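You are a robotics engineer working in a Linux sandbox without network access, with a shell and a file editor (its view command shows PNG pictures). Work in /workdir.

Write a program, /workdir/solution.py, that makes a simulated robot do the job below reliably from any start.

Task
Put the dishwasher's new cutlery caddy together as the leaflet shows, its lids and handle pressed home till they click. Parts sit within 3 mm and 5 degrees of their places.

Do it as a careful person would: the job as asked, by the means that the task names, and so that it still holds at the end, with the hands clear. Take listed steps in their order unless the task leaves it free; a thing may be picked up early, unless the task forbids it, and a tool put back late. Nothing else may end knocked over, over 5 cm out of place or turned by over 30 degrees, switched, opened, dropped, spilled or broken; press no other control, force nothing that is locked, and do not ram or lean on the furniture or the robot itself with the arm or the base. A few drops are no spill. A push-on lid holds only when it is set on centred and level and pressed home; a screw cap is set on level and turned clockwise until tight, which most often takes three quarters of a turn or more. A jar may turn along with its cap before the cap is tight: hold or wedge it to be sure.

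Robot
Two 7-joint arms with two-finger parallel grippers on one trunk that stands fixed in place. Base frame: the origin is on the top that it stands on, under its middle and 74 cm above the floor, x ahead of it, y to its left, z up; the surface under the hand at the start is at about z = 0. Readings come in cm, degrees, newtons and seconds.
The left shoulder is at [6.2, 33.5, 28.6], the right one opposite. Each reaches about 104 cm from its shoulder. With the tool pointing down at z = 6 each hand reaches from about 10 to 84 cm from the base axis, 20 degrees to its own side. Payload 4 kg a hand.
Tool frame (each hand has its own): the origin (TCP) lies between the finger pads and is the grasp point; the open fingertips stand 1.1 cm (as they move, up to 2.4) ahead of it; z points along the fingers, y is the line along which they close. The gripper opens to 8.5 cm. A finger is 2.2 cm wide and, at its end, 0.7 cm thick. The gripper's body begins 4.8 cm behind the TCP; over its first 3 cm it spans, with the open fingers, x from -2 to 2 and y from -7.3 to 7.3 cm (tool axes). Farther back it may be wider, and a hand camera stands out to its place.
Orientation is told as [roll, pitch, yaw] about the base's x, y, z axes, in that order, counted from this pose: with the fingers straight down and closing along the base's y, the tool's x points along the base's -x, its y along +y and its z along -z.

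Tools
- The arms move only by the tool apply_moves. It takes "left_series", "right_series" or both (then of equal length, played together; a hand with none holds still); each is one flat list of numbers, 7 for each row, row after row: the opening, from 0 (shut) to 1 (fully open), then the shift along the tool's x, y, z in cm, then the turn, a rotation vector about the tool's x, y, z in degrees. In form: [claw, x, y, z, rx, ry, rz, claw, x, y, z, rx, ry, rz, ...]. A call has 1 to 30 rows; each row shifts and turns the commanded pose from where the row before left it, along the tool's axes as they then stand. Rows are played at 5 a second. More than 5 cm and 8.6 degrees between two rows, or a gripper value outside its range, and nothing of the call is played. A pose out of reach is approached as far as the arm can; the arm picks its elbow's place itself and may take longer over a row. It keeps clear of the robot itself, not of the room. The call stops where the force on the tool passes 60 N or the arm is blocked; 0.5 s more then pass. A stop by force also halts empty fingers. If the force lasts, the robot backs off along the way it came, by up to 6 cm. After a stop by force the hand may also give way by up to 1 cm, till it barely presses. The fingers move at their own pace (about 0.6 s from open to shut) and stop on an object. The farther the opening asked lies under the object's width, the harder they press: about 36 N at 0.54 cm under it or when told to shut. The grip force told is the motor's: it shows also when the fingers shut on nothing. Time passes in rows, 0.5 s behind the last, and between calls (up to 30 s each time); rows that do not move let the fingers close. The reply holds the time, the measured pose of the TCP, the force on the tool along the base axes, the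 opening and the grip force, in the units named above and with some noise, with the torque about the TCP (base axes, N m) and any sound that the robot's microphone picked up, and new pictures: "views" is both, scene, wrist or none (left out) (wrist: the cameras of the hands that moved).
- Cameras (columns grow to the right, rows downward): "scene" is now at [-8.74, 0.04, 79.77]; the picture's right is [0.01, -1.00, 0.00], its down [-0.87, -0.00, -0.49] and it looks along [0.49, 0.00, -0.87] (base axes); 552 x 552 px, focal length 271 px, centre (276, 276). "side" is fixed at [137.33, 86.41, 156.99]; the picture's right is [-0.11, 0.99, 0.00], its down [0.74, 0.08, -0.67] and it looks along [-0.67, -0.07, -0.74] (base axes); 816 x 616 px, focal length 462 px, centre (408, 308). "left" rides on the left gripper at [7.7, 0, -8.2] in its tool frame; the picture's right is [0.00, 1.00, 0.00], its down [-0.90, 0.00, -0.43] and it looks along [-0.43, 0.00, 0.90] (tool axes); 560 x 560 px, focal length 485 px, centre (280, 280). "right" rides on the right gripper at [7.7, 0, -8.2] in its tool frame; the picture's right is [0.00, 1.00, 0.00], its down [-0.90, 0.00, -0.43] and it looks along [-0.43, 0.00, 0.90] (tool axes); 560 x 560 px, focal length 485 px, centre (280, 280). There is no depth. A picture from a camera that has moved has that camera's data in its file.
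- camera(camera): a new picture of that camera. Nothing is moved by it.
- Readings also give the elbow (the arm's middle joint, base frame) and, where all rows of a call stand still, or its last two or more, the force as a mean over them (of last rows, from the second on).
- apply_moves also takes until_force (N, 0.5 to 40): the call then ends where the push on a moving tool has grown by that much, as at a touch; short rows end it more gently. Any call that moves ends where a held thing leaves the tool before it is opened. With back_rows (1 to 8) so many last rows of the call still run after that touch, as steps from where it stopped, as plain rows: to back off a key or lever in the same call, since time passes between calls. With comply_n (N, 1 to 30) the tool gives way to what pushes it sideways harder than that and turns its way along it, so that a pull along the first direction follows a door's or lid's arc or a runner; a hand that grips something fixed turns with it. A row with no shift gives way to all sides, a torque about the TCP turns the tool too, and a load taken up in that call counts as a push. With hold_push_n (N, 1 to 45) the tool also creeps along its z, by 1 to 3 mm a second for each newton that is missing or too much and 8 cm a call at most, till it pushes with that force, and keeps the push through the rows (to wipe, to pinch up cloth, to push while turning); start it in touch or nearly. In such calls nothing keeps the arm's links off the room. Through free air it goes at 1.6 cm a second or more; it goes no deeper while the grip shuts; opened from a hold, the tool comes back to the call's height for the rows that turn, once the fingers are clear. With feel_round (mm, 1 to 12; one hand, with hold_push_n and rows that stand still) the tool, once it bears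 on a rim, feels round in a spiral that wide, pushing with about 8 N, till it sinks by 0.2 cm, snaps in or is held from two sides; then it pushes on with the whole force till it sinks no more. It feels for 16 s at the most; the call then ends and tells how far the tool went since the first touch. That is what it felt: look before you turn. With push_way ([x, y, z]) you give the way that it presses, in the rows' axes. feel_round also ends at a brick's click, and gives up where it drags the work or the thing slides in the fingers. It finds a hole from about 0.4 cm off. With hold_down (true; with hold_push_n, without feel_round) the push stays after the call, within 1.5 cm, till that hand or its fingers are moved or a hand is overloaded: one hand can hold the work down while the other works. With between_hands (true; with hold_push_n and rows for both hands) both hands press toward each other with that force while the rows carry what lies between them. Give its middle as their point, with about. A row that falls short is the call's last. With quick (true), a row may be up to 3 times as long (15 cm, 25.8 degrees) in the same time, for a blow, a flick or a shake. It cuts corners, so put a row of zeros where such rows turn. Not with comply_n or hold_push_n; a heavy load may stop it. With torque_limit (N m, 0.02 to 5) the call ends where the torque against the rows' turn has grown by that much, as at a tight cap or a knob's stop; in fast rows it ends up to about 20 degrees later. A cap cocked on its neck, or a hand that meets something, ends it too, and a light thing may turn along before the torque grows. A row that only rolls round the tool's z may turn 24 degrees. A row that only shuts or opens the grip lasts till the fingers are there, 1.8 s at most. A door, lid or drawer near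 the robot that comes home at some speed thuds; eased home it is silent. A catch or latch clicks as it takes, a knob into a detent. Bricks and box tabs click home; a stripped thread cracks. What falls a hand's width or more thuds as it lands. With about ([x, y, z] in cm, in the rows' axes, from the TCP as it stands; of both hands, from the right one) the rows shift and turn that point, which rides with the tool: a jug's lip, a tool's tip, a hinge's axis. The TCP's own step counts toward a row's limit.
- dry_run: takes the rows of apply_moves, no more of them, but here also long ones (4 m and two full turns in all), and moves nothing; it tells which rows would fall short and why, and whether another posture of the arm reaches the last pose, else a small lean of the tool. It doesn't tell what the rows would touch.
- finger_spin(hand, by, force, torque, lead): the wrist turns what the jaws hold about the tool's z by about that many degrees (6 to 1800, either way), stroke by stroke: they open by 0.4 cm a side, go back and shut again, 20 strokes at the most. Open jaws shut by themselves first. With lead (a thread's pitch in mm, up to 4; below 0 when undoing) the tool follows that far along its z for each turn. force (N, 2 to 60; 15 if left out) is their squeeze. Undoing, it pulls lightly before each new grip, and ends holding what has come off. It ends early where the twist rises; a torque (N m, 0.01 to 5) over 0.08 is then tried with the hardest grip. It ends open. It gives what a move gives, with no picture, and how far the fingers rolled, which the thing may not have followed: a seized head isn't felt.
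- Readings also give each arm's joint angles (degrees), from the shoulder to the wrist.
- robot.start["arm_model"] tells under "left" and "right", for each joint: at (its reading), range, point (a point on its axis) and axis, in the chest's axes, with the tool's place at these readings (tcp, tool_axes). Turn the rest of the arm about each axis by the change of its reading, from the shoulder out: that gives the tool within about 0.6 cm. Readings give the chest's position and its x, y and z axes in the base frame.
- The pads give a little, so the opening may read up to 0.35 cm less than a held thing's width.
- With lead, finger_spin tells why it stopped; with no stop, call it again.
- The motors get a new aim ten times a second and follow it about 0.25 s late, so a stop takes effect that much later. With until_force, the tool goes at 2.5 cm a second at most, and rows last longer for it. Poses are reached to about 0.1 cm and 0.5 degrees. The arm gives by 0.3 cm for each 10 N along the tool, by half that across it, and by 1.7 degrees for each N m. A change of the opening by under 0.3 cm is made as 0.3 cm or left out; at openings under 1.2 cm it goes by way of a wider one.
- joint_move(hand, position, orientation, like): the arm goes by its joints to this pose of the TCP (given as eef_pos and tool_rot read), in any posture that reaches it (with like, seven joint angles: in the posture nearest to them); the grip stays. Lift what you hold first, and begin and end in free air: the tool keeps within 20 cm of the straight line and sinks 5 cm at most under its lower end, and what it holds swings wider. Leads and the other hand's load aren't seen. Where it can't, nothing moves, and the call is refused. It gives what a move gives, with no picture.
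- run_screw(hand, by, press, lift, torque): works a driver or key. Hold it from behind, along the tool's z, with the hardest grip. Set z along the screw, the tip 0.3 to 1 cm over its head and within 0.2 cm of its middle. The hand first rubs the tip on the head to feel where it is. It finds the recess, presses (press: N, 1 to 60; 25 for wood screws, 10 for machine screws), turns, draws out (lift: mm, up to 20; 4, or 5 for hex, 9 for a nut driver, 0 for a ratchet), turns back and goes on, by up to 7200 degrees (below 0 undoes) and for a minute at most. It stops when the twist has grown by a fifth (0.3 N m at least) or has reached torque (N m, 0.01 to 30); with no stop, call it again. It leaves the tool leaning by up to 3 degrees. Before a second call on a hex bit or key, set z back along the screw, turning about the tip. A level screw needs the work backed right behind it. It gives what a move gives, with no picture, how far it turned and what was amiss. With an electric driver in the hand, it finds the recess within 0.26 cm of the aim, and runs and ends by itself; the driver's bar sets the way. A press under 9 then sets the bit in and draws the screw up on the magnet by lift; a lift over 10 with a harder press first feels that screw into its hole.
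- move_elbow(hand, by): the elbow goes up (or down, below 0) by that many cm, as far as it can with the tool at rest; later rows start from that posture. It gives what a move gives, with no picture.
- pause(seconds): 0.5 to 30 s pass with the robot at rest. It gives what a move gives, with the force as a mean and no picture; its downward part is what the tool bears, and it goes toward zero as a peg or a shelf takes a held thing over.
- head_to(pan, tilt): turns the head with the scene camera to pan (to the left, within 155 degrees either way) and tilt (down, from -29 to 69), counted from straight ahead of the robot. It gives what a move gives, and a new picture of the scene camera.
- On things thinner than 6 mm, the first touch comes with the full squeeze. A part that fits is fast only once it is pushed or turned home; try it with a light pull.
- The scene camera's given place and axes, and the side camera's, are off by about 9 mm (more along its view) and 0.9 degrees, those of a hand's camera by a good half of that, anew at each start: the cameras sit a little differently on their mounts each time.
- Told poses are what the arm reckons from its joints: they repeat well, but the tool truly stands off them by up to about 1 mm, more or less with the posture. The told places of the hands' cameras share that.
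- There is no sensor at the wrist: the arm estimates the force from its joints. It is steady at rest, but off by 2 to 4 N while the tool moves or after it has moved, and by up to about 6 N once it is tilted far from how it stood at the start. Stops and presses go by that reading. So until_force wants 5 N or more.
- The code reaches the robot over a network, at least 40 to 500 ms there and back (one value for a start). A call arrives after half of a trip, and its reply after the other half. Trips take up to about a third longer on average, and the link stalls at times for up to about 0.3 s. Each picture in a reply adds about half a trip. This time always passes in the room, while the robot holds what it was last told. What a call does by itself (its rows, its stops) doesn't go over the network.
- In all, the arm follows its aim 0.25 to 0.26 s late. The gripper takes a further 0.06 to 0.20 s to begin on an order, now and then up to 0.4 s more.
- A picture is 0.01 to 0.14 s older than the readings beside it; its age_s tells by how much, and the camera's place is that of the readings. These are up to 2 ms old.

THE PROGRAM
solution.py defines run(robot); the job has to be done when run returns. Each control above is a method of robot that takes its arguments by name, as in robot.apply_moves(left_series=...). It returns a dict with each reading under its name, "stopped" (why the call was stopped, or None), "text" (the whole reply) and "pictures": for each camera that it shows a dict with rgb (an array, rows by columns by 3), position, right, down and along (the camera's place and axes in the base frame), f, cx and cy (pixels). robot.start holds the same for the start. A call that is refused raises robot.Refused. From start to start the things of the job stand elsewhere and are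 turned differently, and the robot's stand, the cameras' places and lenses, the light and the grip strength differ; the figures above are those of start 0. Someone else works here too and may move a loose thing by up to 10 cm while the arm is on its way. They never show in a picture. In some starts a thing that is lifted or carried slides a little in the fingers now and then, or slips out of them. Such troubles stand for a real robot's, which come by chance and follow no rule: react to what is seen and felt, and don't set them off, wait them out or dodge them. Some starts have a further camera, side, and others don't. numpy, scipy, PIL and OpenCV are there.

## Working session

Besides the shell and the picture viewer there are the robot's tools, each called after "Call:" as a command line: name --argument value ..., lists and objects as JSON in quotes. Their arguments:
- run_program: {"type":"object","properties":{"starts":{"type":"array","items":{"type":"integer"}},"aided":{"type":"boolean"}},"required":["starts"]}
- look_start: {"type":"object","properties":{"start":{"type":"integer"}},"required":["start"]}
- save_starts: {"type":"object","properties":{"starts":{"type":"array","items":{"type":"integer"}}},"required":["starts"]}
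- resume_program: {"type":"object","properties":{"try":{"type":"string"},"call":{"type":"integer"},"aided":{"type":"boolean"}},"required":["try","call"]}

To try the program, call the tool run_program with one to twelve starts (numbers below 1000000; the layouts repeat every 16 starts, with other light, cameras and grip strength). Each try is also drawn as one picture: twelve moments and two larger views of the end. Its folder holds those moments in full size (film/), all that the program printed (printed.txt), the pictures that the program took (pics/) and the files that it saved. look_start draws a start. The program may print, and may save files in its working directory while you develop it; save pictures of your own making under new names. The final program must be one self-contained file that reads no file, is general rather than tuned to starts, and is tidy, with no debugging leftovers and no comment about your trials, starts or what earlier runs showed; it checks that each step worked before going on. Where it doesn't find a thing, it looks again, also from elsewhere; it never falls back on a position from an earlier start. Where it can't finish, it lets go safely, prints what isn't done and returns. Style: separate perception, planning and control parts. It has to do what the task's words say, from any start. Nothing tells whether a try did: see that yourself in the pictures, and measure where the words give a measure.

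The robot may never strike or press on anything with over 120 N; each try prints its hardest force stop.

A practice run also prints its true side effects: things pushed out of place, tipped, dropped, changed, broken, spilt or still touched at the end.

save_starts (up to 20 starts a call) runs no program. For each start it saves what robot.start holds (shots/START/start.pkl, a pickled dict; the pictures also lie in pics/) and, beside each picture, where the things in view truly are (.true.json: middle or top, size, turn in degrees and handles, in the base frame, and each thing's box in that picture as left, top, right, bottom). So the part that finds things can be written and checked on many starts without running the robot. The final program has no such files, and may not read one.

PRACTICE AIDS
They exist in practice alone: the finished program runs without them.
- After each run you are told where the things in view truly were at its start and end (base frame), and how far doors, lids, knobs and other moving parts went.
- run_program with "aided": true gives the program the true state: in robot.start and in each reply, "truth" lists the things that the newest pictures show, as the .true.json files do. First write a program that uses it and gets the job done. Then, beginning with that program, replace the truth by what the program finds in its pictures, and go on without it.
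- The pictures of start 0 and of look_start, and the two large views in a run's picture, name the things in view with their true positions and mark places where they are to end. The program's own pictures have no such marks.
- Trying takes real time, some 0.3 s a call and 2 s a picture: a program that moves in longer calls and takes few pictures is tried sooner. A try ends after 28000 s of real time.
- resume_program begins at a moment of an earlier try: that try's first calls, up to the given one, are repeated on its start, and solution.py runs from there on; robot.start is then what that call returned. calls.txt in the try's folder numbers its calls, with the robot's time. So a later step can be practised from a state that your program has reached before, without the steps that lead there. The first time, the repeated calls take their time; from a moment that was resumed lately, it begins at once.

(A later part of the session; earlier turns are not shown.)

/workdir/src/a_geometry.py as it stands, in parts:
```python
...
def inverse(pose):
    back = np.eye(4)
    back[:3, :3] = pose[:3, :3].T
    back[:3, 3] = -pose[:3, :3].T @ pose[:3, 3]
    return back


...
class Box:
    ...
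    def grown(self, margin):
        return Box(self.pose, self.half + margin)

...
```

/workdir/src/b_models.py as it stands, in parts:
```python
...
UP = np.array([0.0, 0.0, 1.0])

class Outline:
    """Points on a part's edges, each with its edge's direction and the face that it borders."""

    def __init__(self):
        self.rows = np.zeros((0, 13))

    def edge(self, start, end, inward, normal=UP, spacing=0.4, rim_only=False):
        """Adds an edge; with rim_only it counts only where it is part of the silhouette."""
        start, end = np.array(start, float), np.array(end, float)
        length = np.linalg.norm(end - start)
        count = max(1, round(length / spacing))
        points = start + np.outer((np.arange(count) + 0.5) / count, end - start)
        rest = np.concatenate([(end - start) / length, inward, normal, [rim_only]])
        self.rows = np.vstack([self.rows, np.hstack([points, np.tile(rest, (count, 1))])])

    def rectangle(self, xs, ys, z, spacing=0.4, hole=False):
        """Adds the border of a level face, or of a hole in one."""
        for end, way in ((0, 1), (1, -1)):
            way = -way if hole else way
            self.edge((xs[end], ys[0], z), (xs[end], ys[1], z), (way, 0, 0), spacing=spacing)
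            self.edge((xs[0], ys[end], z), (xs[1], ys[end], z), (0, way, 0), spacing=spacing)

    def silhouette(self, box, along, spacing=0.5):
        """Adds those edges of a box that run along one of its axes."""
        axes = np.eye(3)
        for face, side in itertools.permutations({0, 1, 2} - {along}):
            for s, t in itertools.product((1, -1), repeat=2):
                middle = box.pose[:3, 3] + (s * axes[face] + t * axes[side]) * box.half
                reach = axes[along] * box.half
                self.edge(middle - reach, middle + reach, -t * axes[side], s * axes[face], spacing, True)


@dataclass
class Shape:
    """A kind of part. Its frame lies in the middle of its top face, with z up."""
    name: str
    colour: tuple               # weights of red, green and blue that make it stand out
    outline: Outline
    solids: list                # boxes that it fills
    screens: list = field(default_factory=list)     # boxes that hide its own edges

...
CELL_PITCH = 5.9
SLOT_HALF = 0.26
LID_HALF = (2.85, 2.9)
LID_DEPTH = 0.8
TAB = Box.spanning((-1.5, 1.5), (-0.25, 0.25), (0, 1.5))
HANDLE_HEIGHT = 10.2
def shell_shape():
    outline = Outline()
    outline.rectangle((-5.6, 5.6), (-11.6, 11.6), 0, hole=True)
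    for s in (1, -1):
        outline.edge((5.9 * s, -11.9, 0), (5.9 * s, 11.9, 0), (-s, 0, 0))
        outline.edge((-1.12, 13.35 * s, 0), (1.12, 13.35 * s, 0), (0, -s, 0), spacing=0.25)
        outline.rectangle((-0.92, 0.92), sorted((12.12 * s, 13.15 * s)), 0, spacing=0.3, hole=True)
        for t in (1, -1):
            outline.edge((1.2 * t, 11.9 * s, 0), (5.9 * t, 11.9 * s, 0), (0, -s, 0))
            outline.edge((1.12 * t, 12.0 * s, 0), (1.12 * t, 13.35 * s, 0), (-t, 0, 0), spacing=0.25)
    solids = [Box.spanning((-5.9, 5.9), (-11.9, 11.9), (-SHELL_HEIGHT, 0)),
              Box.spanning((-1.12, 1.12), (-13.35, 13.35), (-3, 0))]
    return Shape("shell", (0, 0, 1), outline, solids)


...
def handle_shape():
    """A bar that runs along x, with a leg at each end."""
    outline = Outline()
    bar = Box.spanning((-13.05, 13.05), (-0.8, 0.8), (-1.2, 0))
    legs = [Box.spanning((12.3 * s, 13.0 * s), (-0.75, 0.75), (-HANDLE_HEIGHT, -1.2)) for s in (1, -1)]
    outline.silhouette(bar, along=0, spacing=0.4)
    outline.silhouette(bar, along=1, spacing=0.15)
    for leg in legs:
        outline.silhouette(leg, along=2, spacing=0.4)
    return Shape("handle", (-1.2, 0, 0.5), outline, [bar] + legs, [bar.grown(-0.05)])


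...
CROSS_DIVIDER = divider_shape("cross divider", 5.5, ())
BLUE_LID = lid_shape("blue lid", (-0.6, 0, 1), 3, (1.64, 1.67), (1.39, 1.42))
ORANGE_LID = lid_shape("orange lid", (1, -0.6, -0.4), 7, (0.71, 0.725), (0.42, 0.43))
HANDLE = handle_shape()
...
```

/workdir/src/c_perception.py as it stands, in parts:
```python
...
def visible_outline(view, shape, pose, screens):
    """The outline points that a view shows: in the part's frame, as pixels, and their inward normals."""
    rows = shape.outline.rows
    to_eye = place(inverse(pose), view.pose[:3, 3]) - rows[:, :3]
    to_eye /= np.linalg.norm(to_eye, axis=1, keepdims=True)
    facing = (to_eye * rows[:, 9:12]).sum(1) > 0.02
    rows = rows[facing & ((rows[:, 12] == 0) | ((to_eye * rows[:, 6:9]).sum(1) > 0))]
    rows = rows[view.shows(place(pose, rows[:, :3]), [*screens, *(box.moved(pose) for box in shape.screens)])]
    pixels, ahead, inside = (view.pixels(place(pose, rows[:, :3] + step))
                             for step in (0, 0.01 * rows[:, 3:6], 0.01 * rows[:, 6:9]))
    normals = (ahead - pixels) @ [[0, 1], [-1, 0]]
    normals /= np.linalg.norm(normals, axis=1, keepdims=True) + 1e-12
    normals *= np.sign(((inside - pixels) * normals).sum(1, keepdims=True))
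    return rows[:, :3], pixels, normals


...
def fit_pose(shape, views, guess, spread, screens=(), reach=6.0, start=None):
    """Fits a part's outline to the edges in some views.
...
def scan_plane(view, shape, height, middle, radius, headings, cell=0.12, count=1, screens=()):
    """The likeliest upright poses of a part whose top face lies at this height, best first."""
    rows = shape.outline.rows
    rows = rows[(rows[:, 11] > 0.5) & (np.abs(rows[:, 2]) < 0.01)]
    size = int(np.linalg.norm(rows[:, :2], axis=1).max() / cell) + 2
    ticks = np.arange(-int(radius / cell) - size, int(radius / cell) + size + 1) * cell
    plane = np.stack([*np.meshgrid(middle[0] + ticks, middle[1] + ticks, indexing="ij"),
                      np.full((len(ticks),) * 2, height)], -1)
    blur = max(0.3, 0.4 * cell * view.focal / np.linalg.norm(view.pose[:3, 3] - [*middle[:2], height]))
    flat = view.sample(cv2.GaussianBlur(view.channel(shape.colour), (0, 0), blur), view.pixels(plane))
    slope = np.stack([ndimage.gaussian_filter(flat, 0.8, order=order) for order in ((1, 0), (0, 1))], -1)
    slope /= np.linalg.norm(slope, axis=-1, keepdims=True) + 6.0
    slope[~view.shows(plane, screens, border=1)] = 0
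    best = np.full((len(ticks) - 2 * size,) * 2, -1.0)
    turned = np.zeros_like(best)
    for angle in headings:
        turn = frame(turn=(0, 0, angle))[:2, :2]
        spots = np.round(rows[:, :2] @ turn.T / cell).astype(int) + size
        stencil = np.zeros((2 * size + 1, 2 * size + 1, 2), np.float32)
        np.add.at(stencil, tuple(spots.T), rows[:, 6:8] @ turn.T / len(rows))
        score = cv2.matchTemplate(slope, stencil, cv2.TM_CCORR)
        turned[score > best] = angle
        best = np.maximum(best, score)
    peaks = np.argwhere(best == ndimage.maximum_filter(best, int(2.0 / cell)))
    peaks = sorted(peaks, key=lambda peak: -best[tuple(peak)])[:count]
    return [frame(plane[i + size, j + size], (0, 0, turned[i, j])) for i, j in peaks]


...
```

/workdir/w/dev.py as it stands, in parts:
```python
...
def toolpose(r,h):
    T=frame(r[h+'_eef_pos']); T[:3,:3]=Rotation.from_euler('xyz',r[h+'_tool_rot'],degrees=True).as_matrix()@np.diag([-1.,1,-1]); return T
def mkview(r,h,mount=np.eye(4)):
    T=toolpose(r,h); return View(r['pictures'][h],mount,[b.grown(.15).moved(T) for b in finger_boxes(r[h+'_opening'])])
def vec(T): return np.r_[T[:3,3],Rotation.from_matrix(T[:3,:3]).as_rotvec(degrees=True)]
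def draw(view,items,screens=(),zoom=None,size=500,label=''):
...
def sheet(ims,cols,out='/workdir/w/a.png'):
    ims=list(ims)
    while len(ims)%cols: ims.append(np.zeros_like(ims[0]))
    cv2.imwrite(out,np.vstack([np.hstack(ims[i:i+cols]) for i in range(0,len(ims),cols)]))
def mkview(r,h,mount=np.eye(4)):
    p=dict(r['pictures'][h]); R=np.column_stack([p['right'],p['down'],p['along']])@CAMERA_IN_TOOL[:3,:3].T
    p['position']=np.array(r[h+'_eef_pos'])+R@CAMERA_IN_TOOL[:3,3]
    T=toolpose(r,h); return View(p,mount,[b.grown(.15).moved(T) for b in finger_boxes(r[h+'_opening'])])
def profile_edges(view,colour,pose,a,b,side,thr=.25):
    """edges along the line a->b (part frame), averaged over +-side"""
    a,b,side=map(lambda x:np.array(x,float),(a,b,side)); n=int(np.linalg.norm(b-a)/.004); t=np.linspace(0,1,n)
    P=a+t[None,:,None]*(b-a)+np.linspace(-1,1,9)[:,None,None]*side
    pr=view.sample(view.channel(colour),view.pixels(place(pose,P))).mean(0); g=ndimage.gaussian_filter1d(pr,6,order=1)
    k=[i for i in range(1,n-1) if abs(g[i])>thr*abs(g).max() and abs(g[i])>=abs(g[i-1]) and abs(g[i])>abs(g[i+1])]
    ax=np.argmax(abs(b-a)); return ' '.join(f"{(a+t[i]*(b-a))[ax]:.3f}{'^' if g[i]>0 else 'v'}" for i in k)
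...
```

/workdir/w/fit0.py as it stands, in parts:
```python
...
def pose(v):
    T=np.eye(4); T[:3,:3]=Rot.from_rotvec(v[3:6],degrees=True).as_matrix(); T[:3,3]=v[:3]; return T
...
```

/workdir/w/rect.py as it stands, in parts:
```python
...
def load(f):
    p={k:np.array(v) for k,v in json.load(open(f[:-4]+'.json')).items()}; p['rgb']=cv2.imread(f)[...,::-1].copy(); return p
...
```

View /workdir/w/a.png

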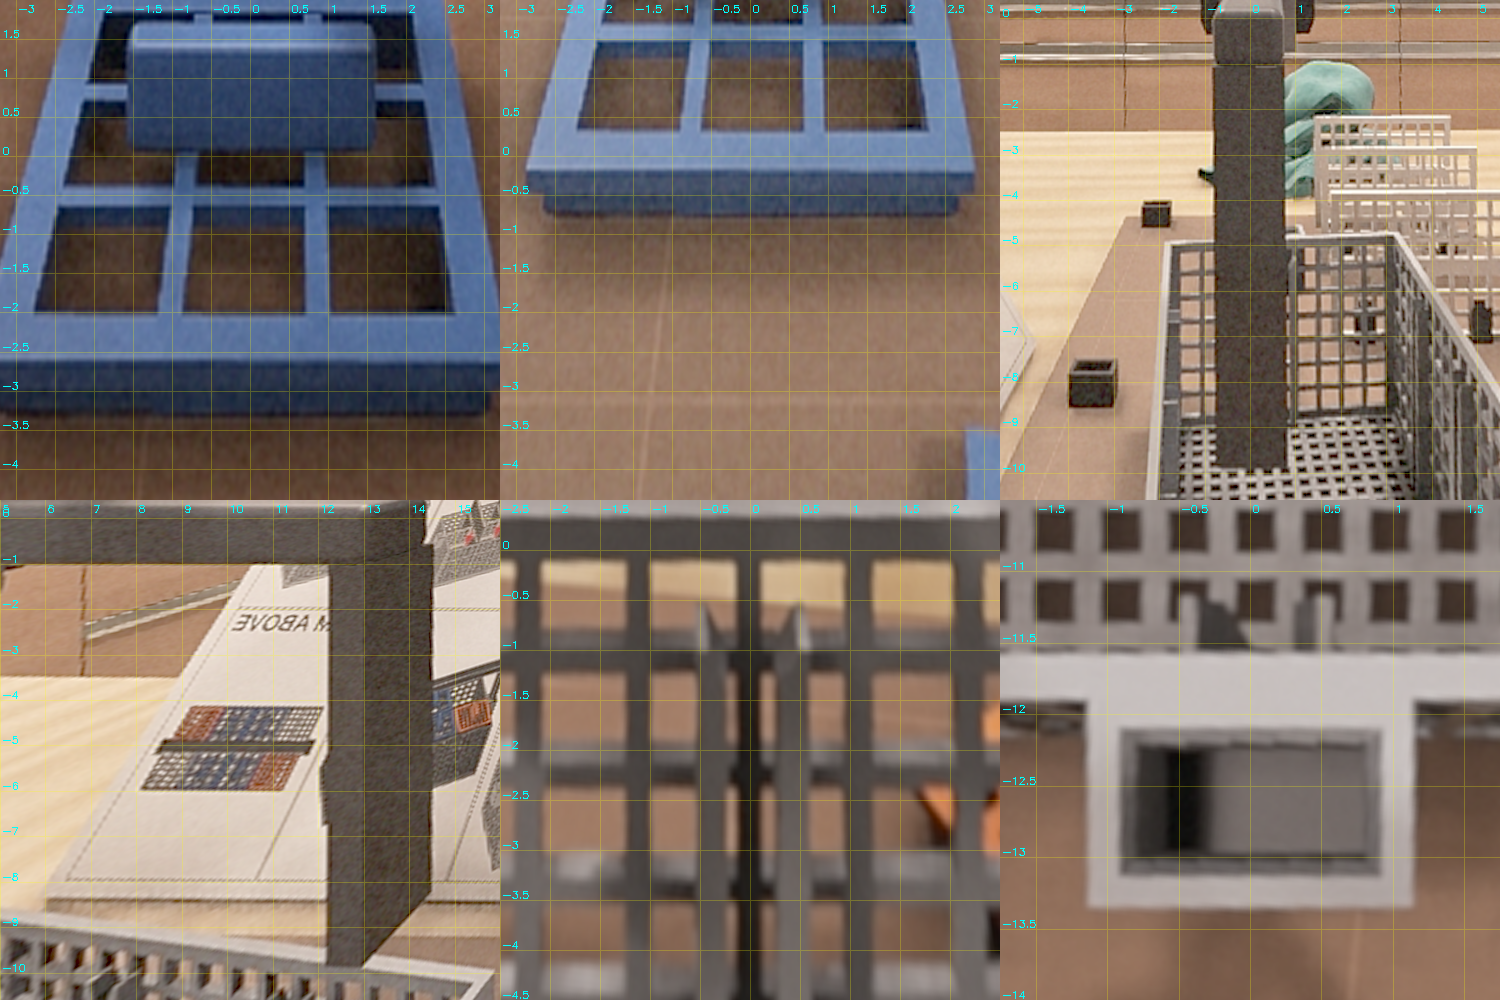

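```bash
cd /workdir
python3 - <<'E'
import re
p='/workdir/src/b_models.py'; s=open(p).read()
a=s.index('class Outline:'); b=s.index('@dataclass\nclass Shape')
s=s[:a]+'''class Outline:
    """Points on a part's edges.

    Each row holds a point, its edge's direction, the way into the face that it borders, that face's
    normal and, for an edge that counts only as silhouette, the normal of the face beyond it.
    """

    def __init__(self):
        self.rows = np.zeros((0, 15))

    def edge(self, start, end, inward, normal=UP, beyond=(0, 0, 0), spacing=0.4):
        start, end = np.array(start, float), np.array(end, float)
        length = np.linalg.norm(end - start)
        count = max(1, round(length / spacing))
        points = start + np.outer((np.arange(count) + 0.5) / count, end - start)
        rest = np.concatenate([(end - start) / length, inward, normal, beyond])
        self.rows = np.vstack([self.rows, np.hstack([points, np.tile(rest, (count, 1))])])

    def rectangle(self, xs, ys, z, spacing=0.4, hole=False):
        """Adds the border of a level face, or of a hole in one."""
        for end, way in ((0, 1), (1, -1)):
            way = -way if hole else way
            self.edge((xs[end], ys[0], z), (xs[end], ys[1], z), (way, 0, 0), spacing=spacing)
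            self.edge((xs[0], ys[end], z), (xs[1], ys[end], z), (0, way, 0), spacing=spacing)

    def silhouette(self, box, along, rounding=0.0, spacing=0.5):
        """Adds those edges of a box, which may be rounded, that run along one of its axes."""
        first, second, length = np.eye(3)[[(along + 1) % 3, (along + 2) % 3, along]]
        corners = []
        for quarter, signs in enumerate(((1, 1), (-1, 1), (-1, -1), (1, -1))):
            middle = box.pose[:3, 3] + (signs[0] * first + signs[1] * second) * (box.half - rounding)
            for angle in np.radians(90 * quarter + np.linspace(0, 90, 4 if rounding else 1)):
                corners.append(middle + rounding * (np.cos(angle) * first + np.sin(angle) * second))
        sides = np.roll(corners, -1, 0) - corners
        sides /= np.linalg.norm(sides, axis=1, keepdims=True)
        normals = np.cross(sides, length)
        reach = length * (box.half - rounding)
        for i, corner in enumerate(corners):
            self.edge(corner - reach, corner + reach, sides[i], normals[i], normals[i - 1], spacing)
            self.edge(corner - reach, corner + reach, -sides[i - 1], normals[i - 1], normals[i], spacing)


'''+s[b:]
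s=s.replace("SLOT_HALF = 0.26","SLOT_HALF = 0.25").replace("(-1.5, 1.5), (-0.25","(-1.55, 1.55), (-0.25")
s=s.replace("(1.64, 1.67), (1.39, 1.42)","(1.635, 1.67), (1.365, 1.40)").replace("(0.71, 0.725), (0.42, 0.43)","(0.705, 0.72), (0.41, 0.43)")
s=s.replace("sorted((12.12 * s, 13.15 * s))","sorted((12.1 * s, 13.12 * s))")
s=s.replace("(12.3 * s, 13.0 * s)","(12.25 * s, 12.95 * s)")
s=s.replace("outline.silhouette(bar, along=0, spacing=0.4)","outline.silhouette(bar, along=0, rounding=0.3, spacing=0.4)").replace("outline.silhouette(bar, along=1, spacing=0.15)","outline.silhouette(bar, along=1, rounding=0.3, spacing=0.1)").replace("[bar.grown(-0.05)]","[bar.grown(-0.12)]")
open(p,'w').write(s)
p='/workdir/src/c_perception.py'; s=open(p).read()
s=s.replace('''    facing = (to_eye * rows[:, 9:12]).sum(1) > 0.02
    rows = rows[facing & ((rows[:, 12] == 0) | ((to_eye * rows[:, 6:9]).sum(1) > 0))]
''','''    rows = rows[((to_eye * rows[:, 9:12]).sum(1) > 0) & ((to_eye * rows[:, 12:15]).sum(1) <= 0)]
''')
s=s.replace('''    rows = shape.outline.rows
    rows = rows[(rows[:, 11] > 0.5) & (np.abs(rows[:, 2]) < 0.01)]
''','''    rows = shape.outline.rows
    rows = rows[(rows[:, 11] > 0.01) & (rows[:, 14] <= 0.01) & (rows[:, 2] > -0.5)]
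    inward = rows[:, 6:8] / np.linalg.norm(rows[:, 6:8], axis=1, keepdims=True)
''').replace("rows[:, 6:8] @ turn.T / len(rows)","inward @ turn.T / len(rows)")
open(p,'w').write(s)
E
cat > w/t2.py <<'E'
exec(open('/workdir/w/dev.py').read())
L=pickle.load(open('runs/007_start1/log.pkl','rb')); M=pickle.load(open('w/mounts1.pkl','rb'))
V=[mkview(r,h,M[h]) for t,h,r in L]; ims=[]
for i in (21,22):
    g=scan_plane(V[i],HANDLE,11,(42,-24),12,np.arange(0,180,2.),cell=.2)[0]; s=fit_pose(HANDLE,V[i:i+1],g,[1,1,.1,2,.2,5]); print(vec(g),vec(s.pose),s.support)
s=fit_pose(HANDLE,V[21:24],s.pose,[1,1,1,3,.5,5]); print(vec(s.pose),s.support); H=s.pose; ims.append(draw(V[21],[(HANDLE,H)]))
G=inverse(toolpose(L[24][2],'right'))@H
for i in (24,25,30):
    T=toolpose(L[i][2],'right'); s=fit_pose(HANDLE,[V[i]],T@G,[.1,.1,.5,.3,2,.5]); print(i,vec(inverse(T@G)@s.pose),s.support,s.points)
ims.append(draw(V[30],[(HANDLE,s.pose)]))
for i in (27,28,29):
    T=toolpose(L[i][2],'right'); s=fit_pose(HANDLE,[V[i]],T@G,[.3,.1,.5,.3,2,.5]); print(i,vec(inverse(T@G)@s.pose),s.support,s.points)
ims.append(draw(V[29],[(HANDLE,s.pose)]))
sheet(ims,3)
E
python3 w/t2.py
```

```text
[ 45. -26.  11.   0.   0.  90.] [ 45.013 -26.022  10.931   1.416   1.375  90.106] 0.8229045146472224
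[ 45. -26.  11.   0.   0.  90.] [ 44.987 -26.032  10.954  -1.118  -1.119  90.104] 0.835580277626768
[ 44.977 -26.009  10.944  -2.465  -2.195  90.061] 0.8478193398028486
24 [-0.    -0.043 -0.064 -0.003  0.461 -0.064] 0.7898823068161454 36
25 [ 0.    -0.041 -0.271 -0.003 -1.848 -0.01 ] 0.80173108105677 36
30 [ 0.    -0.042 -0.254 -0.003 -1.347  0.078] 0.7965684132439145 36
27 [-0.026  0.054  0.01   0.051  0.504  0.035] 0.2853600953885239 122
28 [-0.028  0.136  0.158  0.198  0.37  -0.484] 0.4622865337173357 210
29 [ 0.099  0.086  0.182  0.171  0.953 -0.533] 0.4445201351333345 214
```

View /workdir/w/a.png

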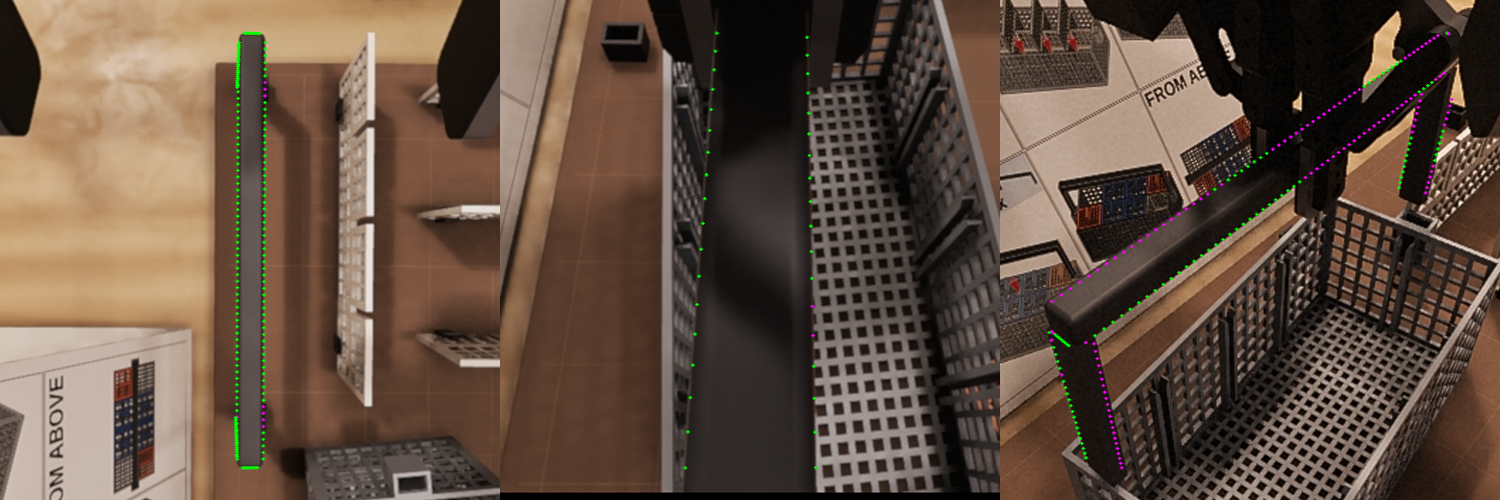

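```bash
cd /workdir; ls; ls src w runs
```

```text
pics
runs
shots
solution.py
src
start0
w
runs:
002_start0
003_start0
004_start0
005_start0
006_start1
007_start1
008_start1

src:
a_geometry.py
b_models.py
c_perception.py

w:
a.png
b.png
crop.py
dev.py
fit0.py
lib0.py
lib1.py
logm.py
m1.py
m2.py
m3.py
mont.py
mounts1.pkl
rect.py
t1.py
t2.py
```

```bash
cd /workdir; cat src/a_geometry.py src/b_models.py
```

```text
"""Puts the cutlery caddy together in the order of its leaflet.

The long divider, the three cross dividers, the four blue lids, the two orange lids and the handle
are found in pictures, measured again in the fingers, set in by touch and checked.
Lengths are in cm, angles in degrees and forces in newtons; poses are 4 x 4 matrices in the base frame.
"""
import itertools
from dataclasses import dataclass, field

import cv2
import numpy as np
from scipy import ndimage
from scipy.optimize import least_squares
from scipy.spatial.transform import Rotation


# ----------------------------------------------------------------------------------------------
# Geometry
# ----------------------------------------------------------------------------------------------

def frame(shift=(0, 0, 0), turn=(0, 0, 0)):
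    """The pose with this origin and this rotation vector."""
    pose = np.eye(4)
    pose[:3, :3] = cv2.Rodrigues(np.radians(np.array(turn, float)))[0]
    pose[:3, 3] = shift
    return pose


def inverse(pose):
    back = np.eye(4)
    back[:3, :3] = pose[:3, :3].T
    back[:3, 3] = -pose[:3, :3].T @ pose[:3, 3]
    return back


def place(pose, points):
    return np.asarray(points, float) @ pose[:3, :3].T + pose[:3, 3]


def shifted(pose, x=0.0, y=0.0, z=0.0):
    """The pose moved along the base axes."""
    return frame((x, y, z)) @ pose


def at_height(pose, z):
    return shifted(pose, z=z - pose[2, 3])


def turn_between(first, second):
    """The rotation vector from one pose to the other, in the first one's axes."""
    return Rotation.from_matrix(first[:3, :3].T @ second[:3, :3]).as_rotvec(degrees=True)


def distance(first, second):
    return float(np.linalg.norm(first[:3, 3] - second[:3, 3]))


def heading(pose):
    return float(np.degrees(np.arctan2(pose[1, 0], pose[0, 0])))


def tilt(pose):
    return float(np.degrees(np.arccos(np.clip(pose[2, 2], -1, 1))))


def wrapped(angle, period=360.0):
    return (angle + period / 2) % period - period / 2


def level(pose):
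    """The upright pose with the same origin and heading."""
    return frame(pose[:3, 3], (0, 0, heading(pose)))


@dataclass
class Box:
    pose: np.ndarray
    half: np.ndarray

    @staticmethod
    def spanning(xs, ys, zs):
        ends = np.array([xs, ys, zs], float)
        return Box(frame(ends.mean(1)), np.ptp(ends, axis=1) / 2)

    def moved(self, pose):
        return Box(pose @ self.pose, self.half)

    def grown(self, margin):
        return Box(self.pose, self.half + margin)

    def gaps(self, points):
        """The distance of each point from the box, below zero inside it."""
        beyond = np.abs(place(inverse(self.pose), points)) - self.half
        return np.linalg.norm(np.maximum(beyond, 0), axis=-1) + np.minimum(beyond.max(-1), 0)

    def hides(self, eye, points):
        """Whether the box stands between the eye and each point."""
        back = inverse(self.pose)
        start = place(back, eye)
        ray = place(back, points) - start
        ray[np.abs(ray) < 1e-9] = 1e-9
        one, other = (-self.half - start) / ray, (self.half - start) / ray
        enters, leaves = np.minimum(one, other).max(-1), np.maximum(one, other).min(-1)
        return (enters < leaves) & (leaves > 0) & (enters < 0.998)

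    def surface(self, spacing):
        """Points spread over the faces."""
        axes = [np.linspace(-h, h, int(np.ceil(2 * h / spacing)) + 1) for h in self.half]
        grid = np.stack(np.meshgrid(*axes), -1).reshape(-1, 3)
        return place(self.pose, grid[(np.abs(grid) > self.half - 1e-6).any(1)])


# ----------------------------------------------------------------------------------------------
# The parts and the hand
# ----------------------------------------------------------------------------------------------

UP = np.array([0.0, 0.0, 1.0])


class Outline:
    """Points on a part's edges.

    Each row holds a point, its edge's direction, the way into the face that it borders, that face's
    normal and, for an edge that counts only as silhouette, the normal of the face beyond it.
    """

    def __init__(self):
        self.rows = np.zeros((0, 15))

    def edge(self, start, end, inward, normal=UP, beyond=(0, 0, 0), spacing=0.4):
        start, end = np.array(start, float), np.array(end, float)
        length = np.linalg.norm(end - start)
        count = max(1, round(length / spacing))
        points = start + np.outer((np.arange(count) + 0.5) / count, end - start)
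        rest = np.concatenate([(end - start) / length, inward, normal, beyond])
        self.rows = np.vstack([self.rows, np.hstack([points, np.tile(rest, (count, 1))])])

    def rectangle(self, xs, ys, z, spacing=0.4, hole=False):
        """Adds the border of a level face, or of a hole in one."""
        for end, way in ((0, 1), (1, -1)):
            way = -way if hole else way
            self.edge((xs[end], ys[0], z), (xs[end], ys[1], z), (way, 0, 0), spacing=spacing)
            self.edge((xs[0], ys[end], z), (xs[1], ys[end], z), (0, way, 0), spacing=spacing)

    def silhouette(self, box, along, rounding=0.0, spacing=0.5):
        """Adds those edges of a box, which may be rounded, that run along one of its axes."""
        first, second, length = np.eye(3)[[(along + 1) % 3, (along + 2) % 3, along]]
        corners = []
        for quarter, signs in enumerate(((1, 1), (-1, 1), (-1, -1), (1, -1))):
            middle = box.pose[:3, 3] + (signs[0] * first + signs[1] * second) * (box.half - rounding)
            for angle in np.radians(90 * quarter + np.linspace(0, 90, 4 if rounding else 1)):
                corners.append(middle + rounding * (np.cos(angle) * first + np.sin(angle) * second))
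        sides = np.roll(corners, -1, 0) - corners
        sides /= np.linalg.norm(sides, axis=1, keepdims=True)
        normals = np.cross(sides, length)
        reach = length * (box.half - rounding)
        for i, corner in enumerate(corners):
            self.edge(corner - reach, corner + reach, sides[i], normals[i], normals[i - 1], spacing)
            self.edge(corner - reach, corner + reach, -sides[i - 1], normals[i - 1], normals[i], spacing)


@dataclass
class Shape:
    """A kind of part. Its frame lies in the middle of its top face, with z up."""
    name: str
    colour: tuple               # weights of red, green and blue that make it stand out
    outline: Outline
    solids: list                # boxes that it fills
    screens: list = field(default_factory=list)     # boxes that hide its own edges


SHELL_HEIGHT = 9.5
DIVIDER_HEIGHT = 9.1
DIVIDER_HALF = 0.2
CELL_PITCH = 5.9
SLOT_HALF = 0.25
LID_HALF = (2.85, 2.9)
LID_DEPTH = 0.8
TAB = Box.spanning((-1.55, 1.55), (-0.25, 0.25), (0, 1.5))
HANDLE_HEIGHT = 10.2


def shell_shape():
    outline = Outline()
    outline.rectangle((-5.6, 5.6), (-11.6, 11.6), 0, hole=True)
    for s in (1, -1):
        outline.edge((5.9 * s, -11.9, 0), (5.9 * s, 11.9, 0), (-s, 0, 0))
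        outline.edge((-1.12, 13.35 * s, 0), (1.12, 13.35 * s, 0), (0, -s, 0), spacing=0.25)
        outline.rectangle((-0.92, 0.92), sorted((12.1 * s, 13.12 * s)), 0, spacing=0.3, hole=True)
        for t in (1, -1):
            outline.edge((1.2 * t, 11.9 * s, 0), (5.9 * t, 11.9 * s, 0), (0, -s, 0))
            outline.edge((1.12 * t, 12.0 * s, 0), (1.12 * t, 13.35 * s, 0), (-t, 0, 0), spacing=0.25)
    solids = [Box.spanning((-5.9, 5.9), (-11.9, 11.9), (-SHELL_HEIGHT, 0)),
              Box.spanning((-1.12, 1.12), (-13.35, 13.35), (-3, 0))]
    return Shape("shell", (0, 0, 1), outline, solids)


def divider_shape(name, half_length, slots):
    """A plate that runs along x, with slots in its top edge at the given places."""
    outline = Outline()
    ends = [-half_length] + [s + d for s in slots for d in (-SLOT_HALF, SLOT_HALF)] + [half_length]
    for xs in zip(ends[::2], ends[1::2]):
        for s in (1, -1):
            outline.edge((xs[0], DIVIDER_HALF * s, 0), (xs[1], DIVIDER_HALF * s, 0), (0, -s, 0), spacing=0.3)
        for x, s in zip(xs, (1, -1)):
            outline.edge((x, -0.1, 0), (x, 0.1, 0), (s, 0, 0), spacing=0.05)
    plate = Box.spanning((-half_length, half_length), (-DIVIDER_HALF, DIVIDER_HALF), (-DIVIDER_HEIGHT, 0))
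    outline.silhouette(plate, along=2)
    return Shape(name, (0, 0, 1), outline, [plate])


def lid_shape(name, colour, holes, pitch, width):
    """A square grid with a tab on top that runs along x."""
    outline = Outline()
    outline.rectangle((-LID_HALF[0], LID_HALF[0]), (-LID_HALF[1], LID_HALF[1]), 0, spacing=0.2)
    for i, j in itertools.product(np.arange(holes) - (holes - 1) / 2, repeat=2):
        xs, ys = (k * p + np.array([-w, w]) / 2 for k, p, w in zip((i, j), pitch, width))
        outline.rectangle(xs, ys, 0, hole=True)
    plate = Box.spanning((-LID_HALF[0], LID_HALF[0]), (-LID_HALF[1], LID_HALF[1]), (-LID_DEPTH, 0))
    return Shape(name, colour, outline, [plate, TAB], [TAB.grown(0.05)])


def handle_shape():
    """A bar that runs along x, with a leg at each end."""
    outline = Outline()
    bar = Box.spanning((-13.05, 13.05), (-0.8, 0.8), (-1.2, 0))
    legs = [Box.spanning((12.25 * s, 12.95 * s), (-0.75, 0.75), (-HANDLE_HEIGHT, -1.2)) for s in (1, -1)]
    outline.silhouette(bar, along=0, rounding=0.3, spacing=0.4)
    outline.silhouette(bar, along=1, rounding=0.3, spacing=0.1)
    for leg in legs:
        outline.silhouette(leg, along=2, spacing=0.4)
    return Shape("handle", (-1.2, 0, 0.5), outline, [bar] + legs, [bar.grown(-0.12)])


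SHELL = shell_shape()
LONG_DIVIDER = divider_shape("long divider", 11.5, (-CELL_PITCH, 0, CELL_PITCH))
CROSS_DIVIDER = divider_shape("cross divider", 5.5, ())
BLUE_LID = lid_shape("blue lid", (-0.6, 0, 1), 3, (1.635, 1.67), (1.365, 1.40))
ORANGE_LID = lid_shape("orange lid", (1, -0.6, -0.4), 7, (0.705, 0.72), (0.41, 0.43))
HANDLE = handle_shape()

FINGER_REACH = 2.4
CAMERA_IN_TOOL = frame((7.7, 0, -8.2), (0, -25.5, 0)) @ frame(turn=(0, 0, 90))


def finger_boxes(opening):
    """The fingers and their links, in the tool's frame."""
    tip = FINGER_REACH - 1.3 * (opening / 8.5) ** 2
    inner = opening / 2
    knuckle = 6.4 + 0.9 * min(1.0, opening / 5)
    boxes = []
    for s in (1, -1):
        boxes.append(Box.spanning((-1.1, 1.1), (inner * s, (inner + 0.75) * s), (tip - 0.7, tip)))
        boxes.append(Box.spanning((-1.1, 1.1), (inner * s, (inner + 1.4) * s), (tip - 4.2, tip - 0.7)))
        for share, (near, far) in zip((0.25, 0.55, 0.85, 1), ((4.2, 5.4), (5.4, 6.6), (6.6, 7.8), (7.8, 11))):
            outer = inner + 2.2 + share * (knuckle - inner - 2.2)
            boxes.append(Box.spanning((-2, 2), (inner * (1 - share) * s, outer * s), (tip - far, tip - near)))
    return boxes


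def hand_boxes(opening):
    """All of the hand with its camera and wrist, in the tool's frame."""
    return finger_boxes(opening) + [
        Box.spanning((-3.8, 3.8), (-3.8, 3.8), (-24, -8.6)),
        Box.spanning((3.8, 10.2), (-1.4, 1.4), (-12.5, -8.0)),
        Box.spanning((3.8, 8.2), (-4.6, 4.6), (-17.5, -13.8))]
```

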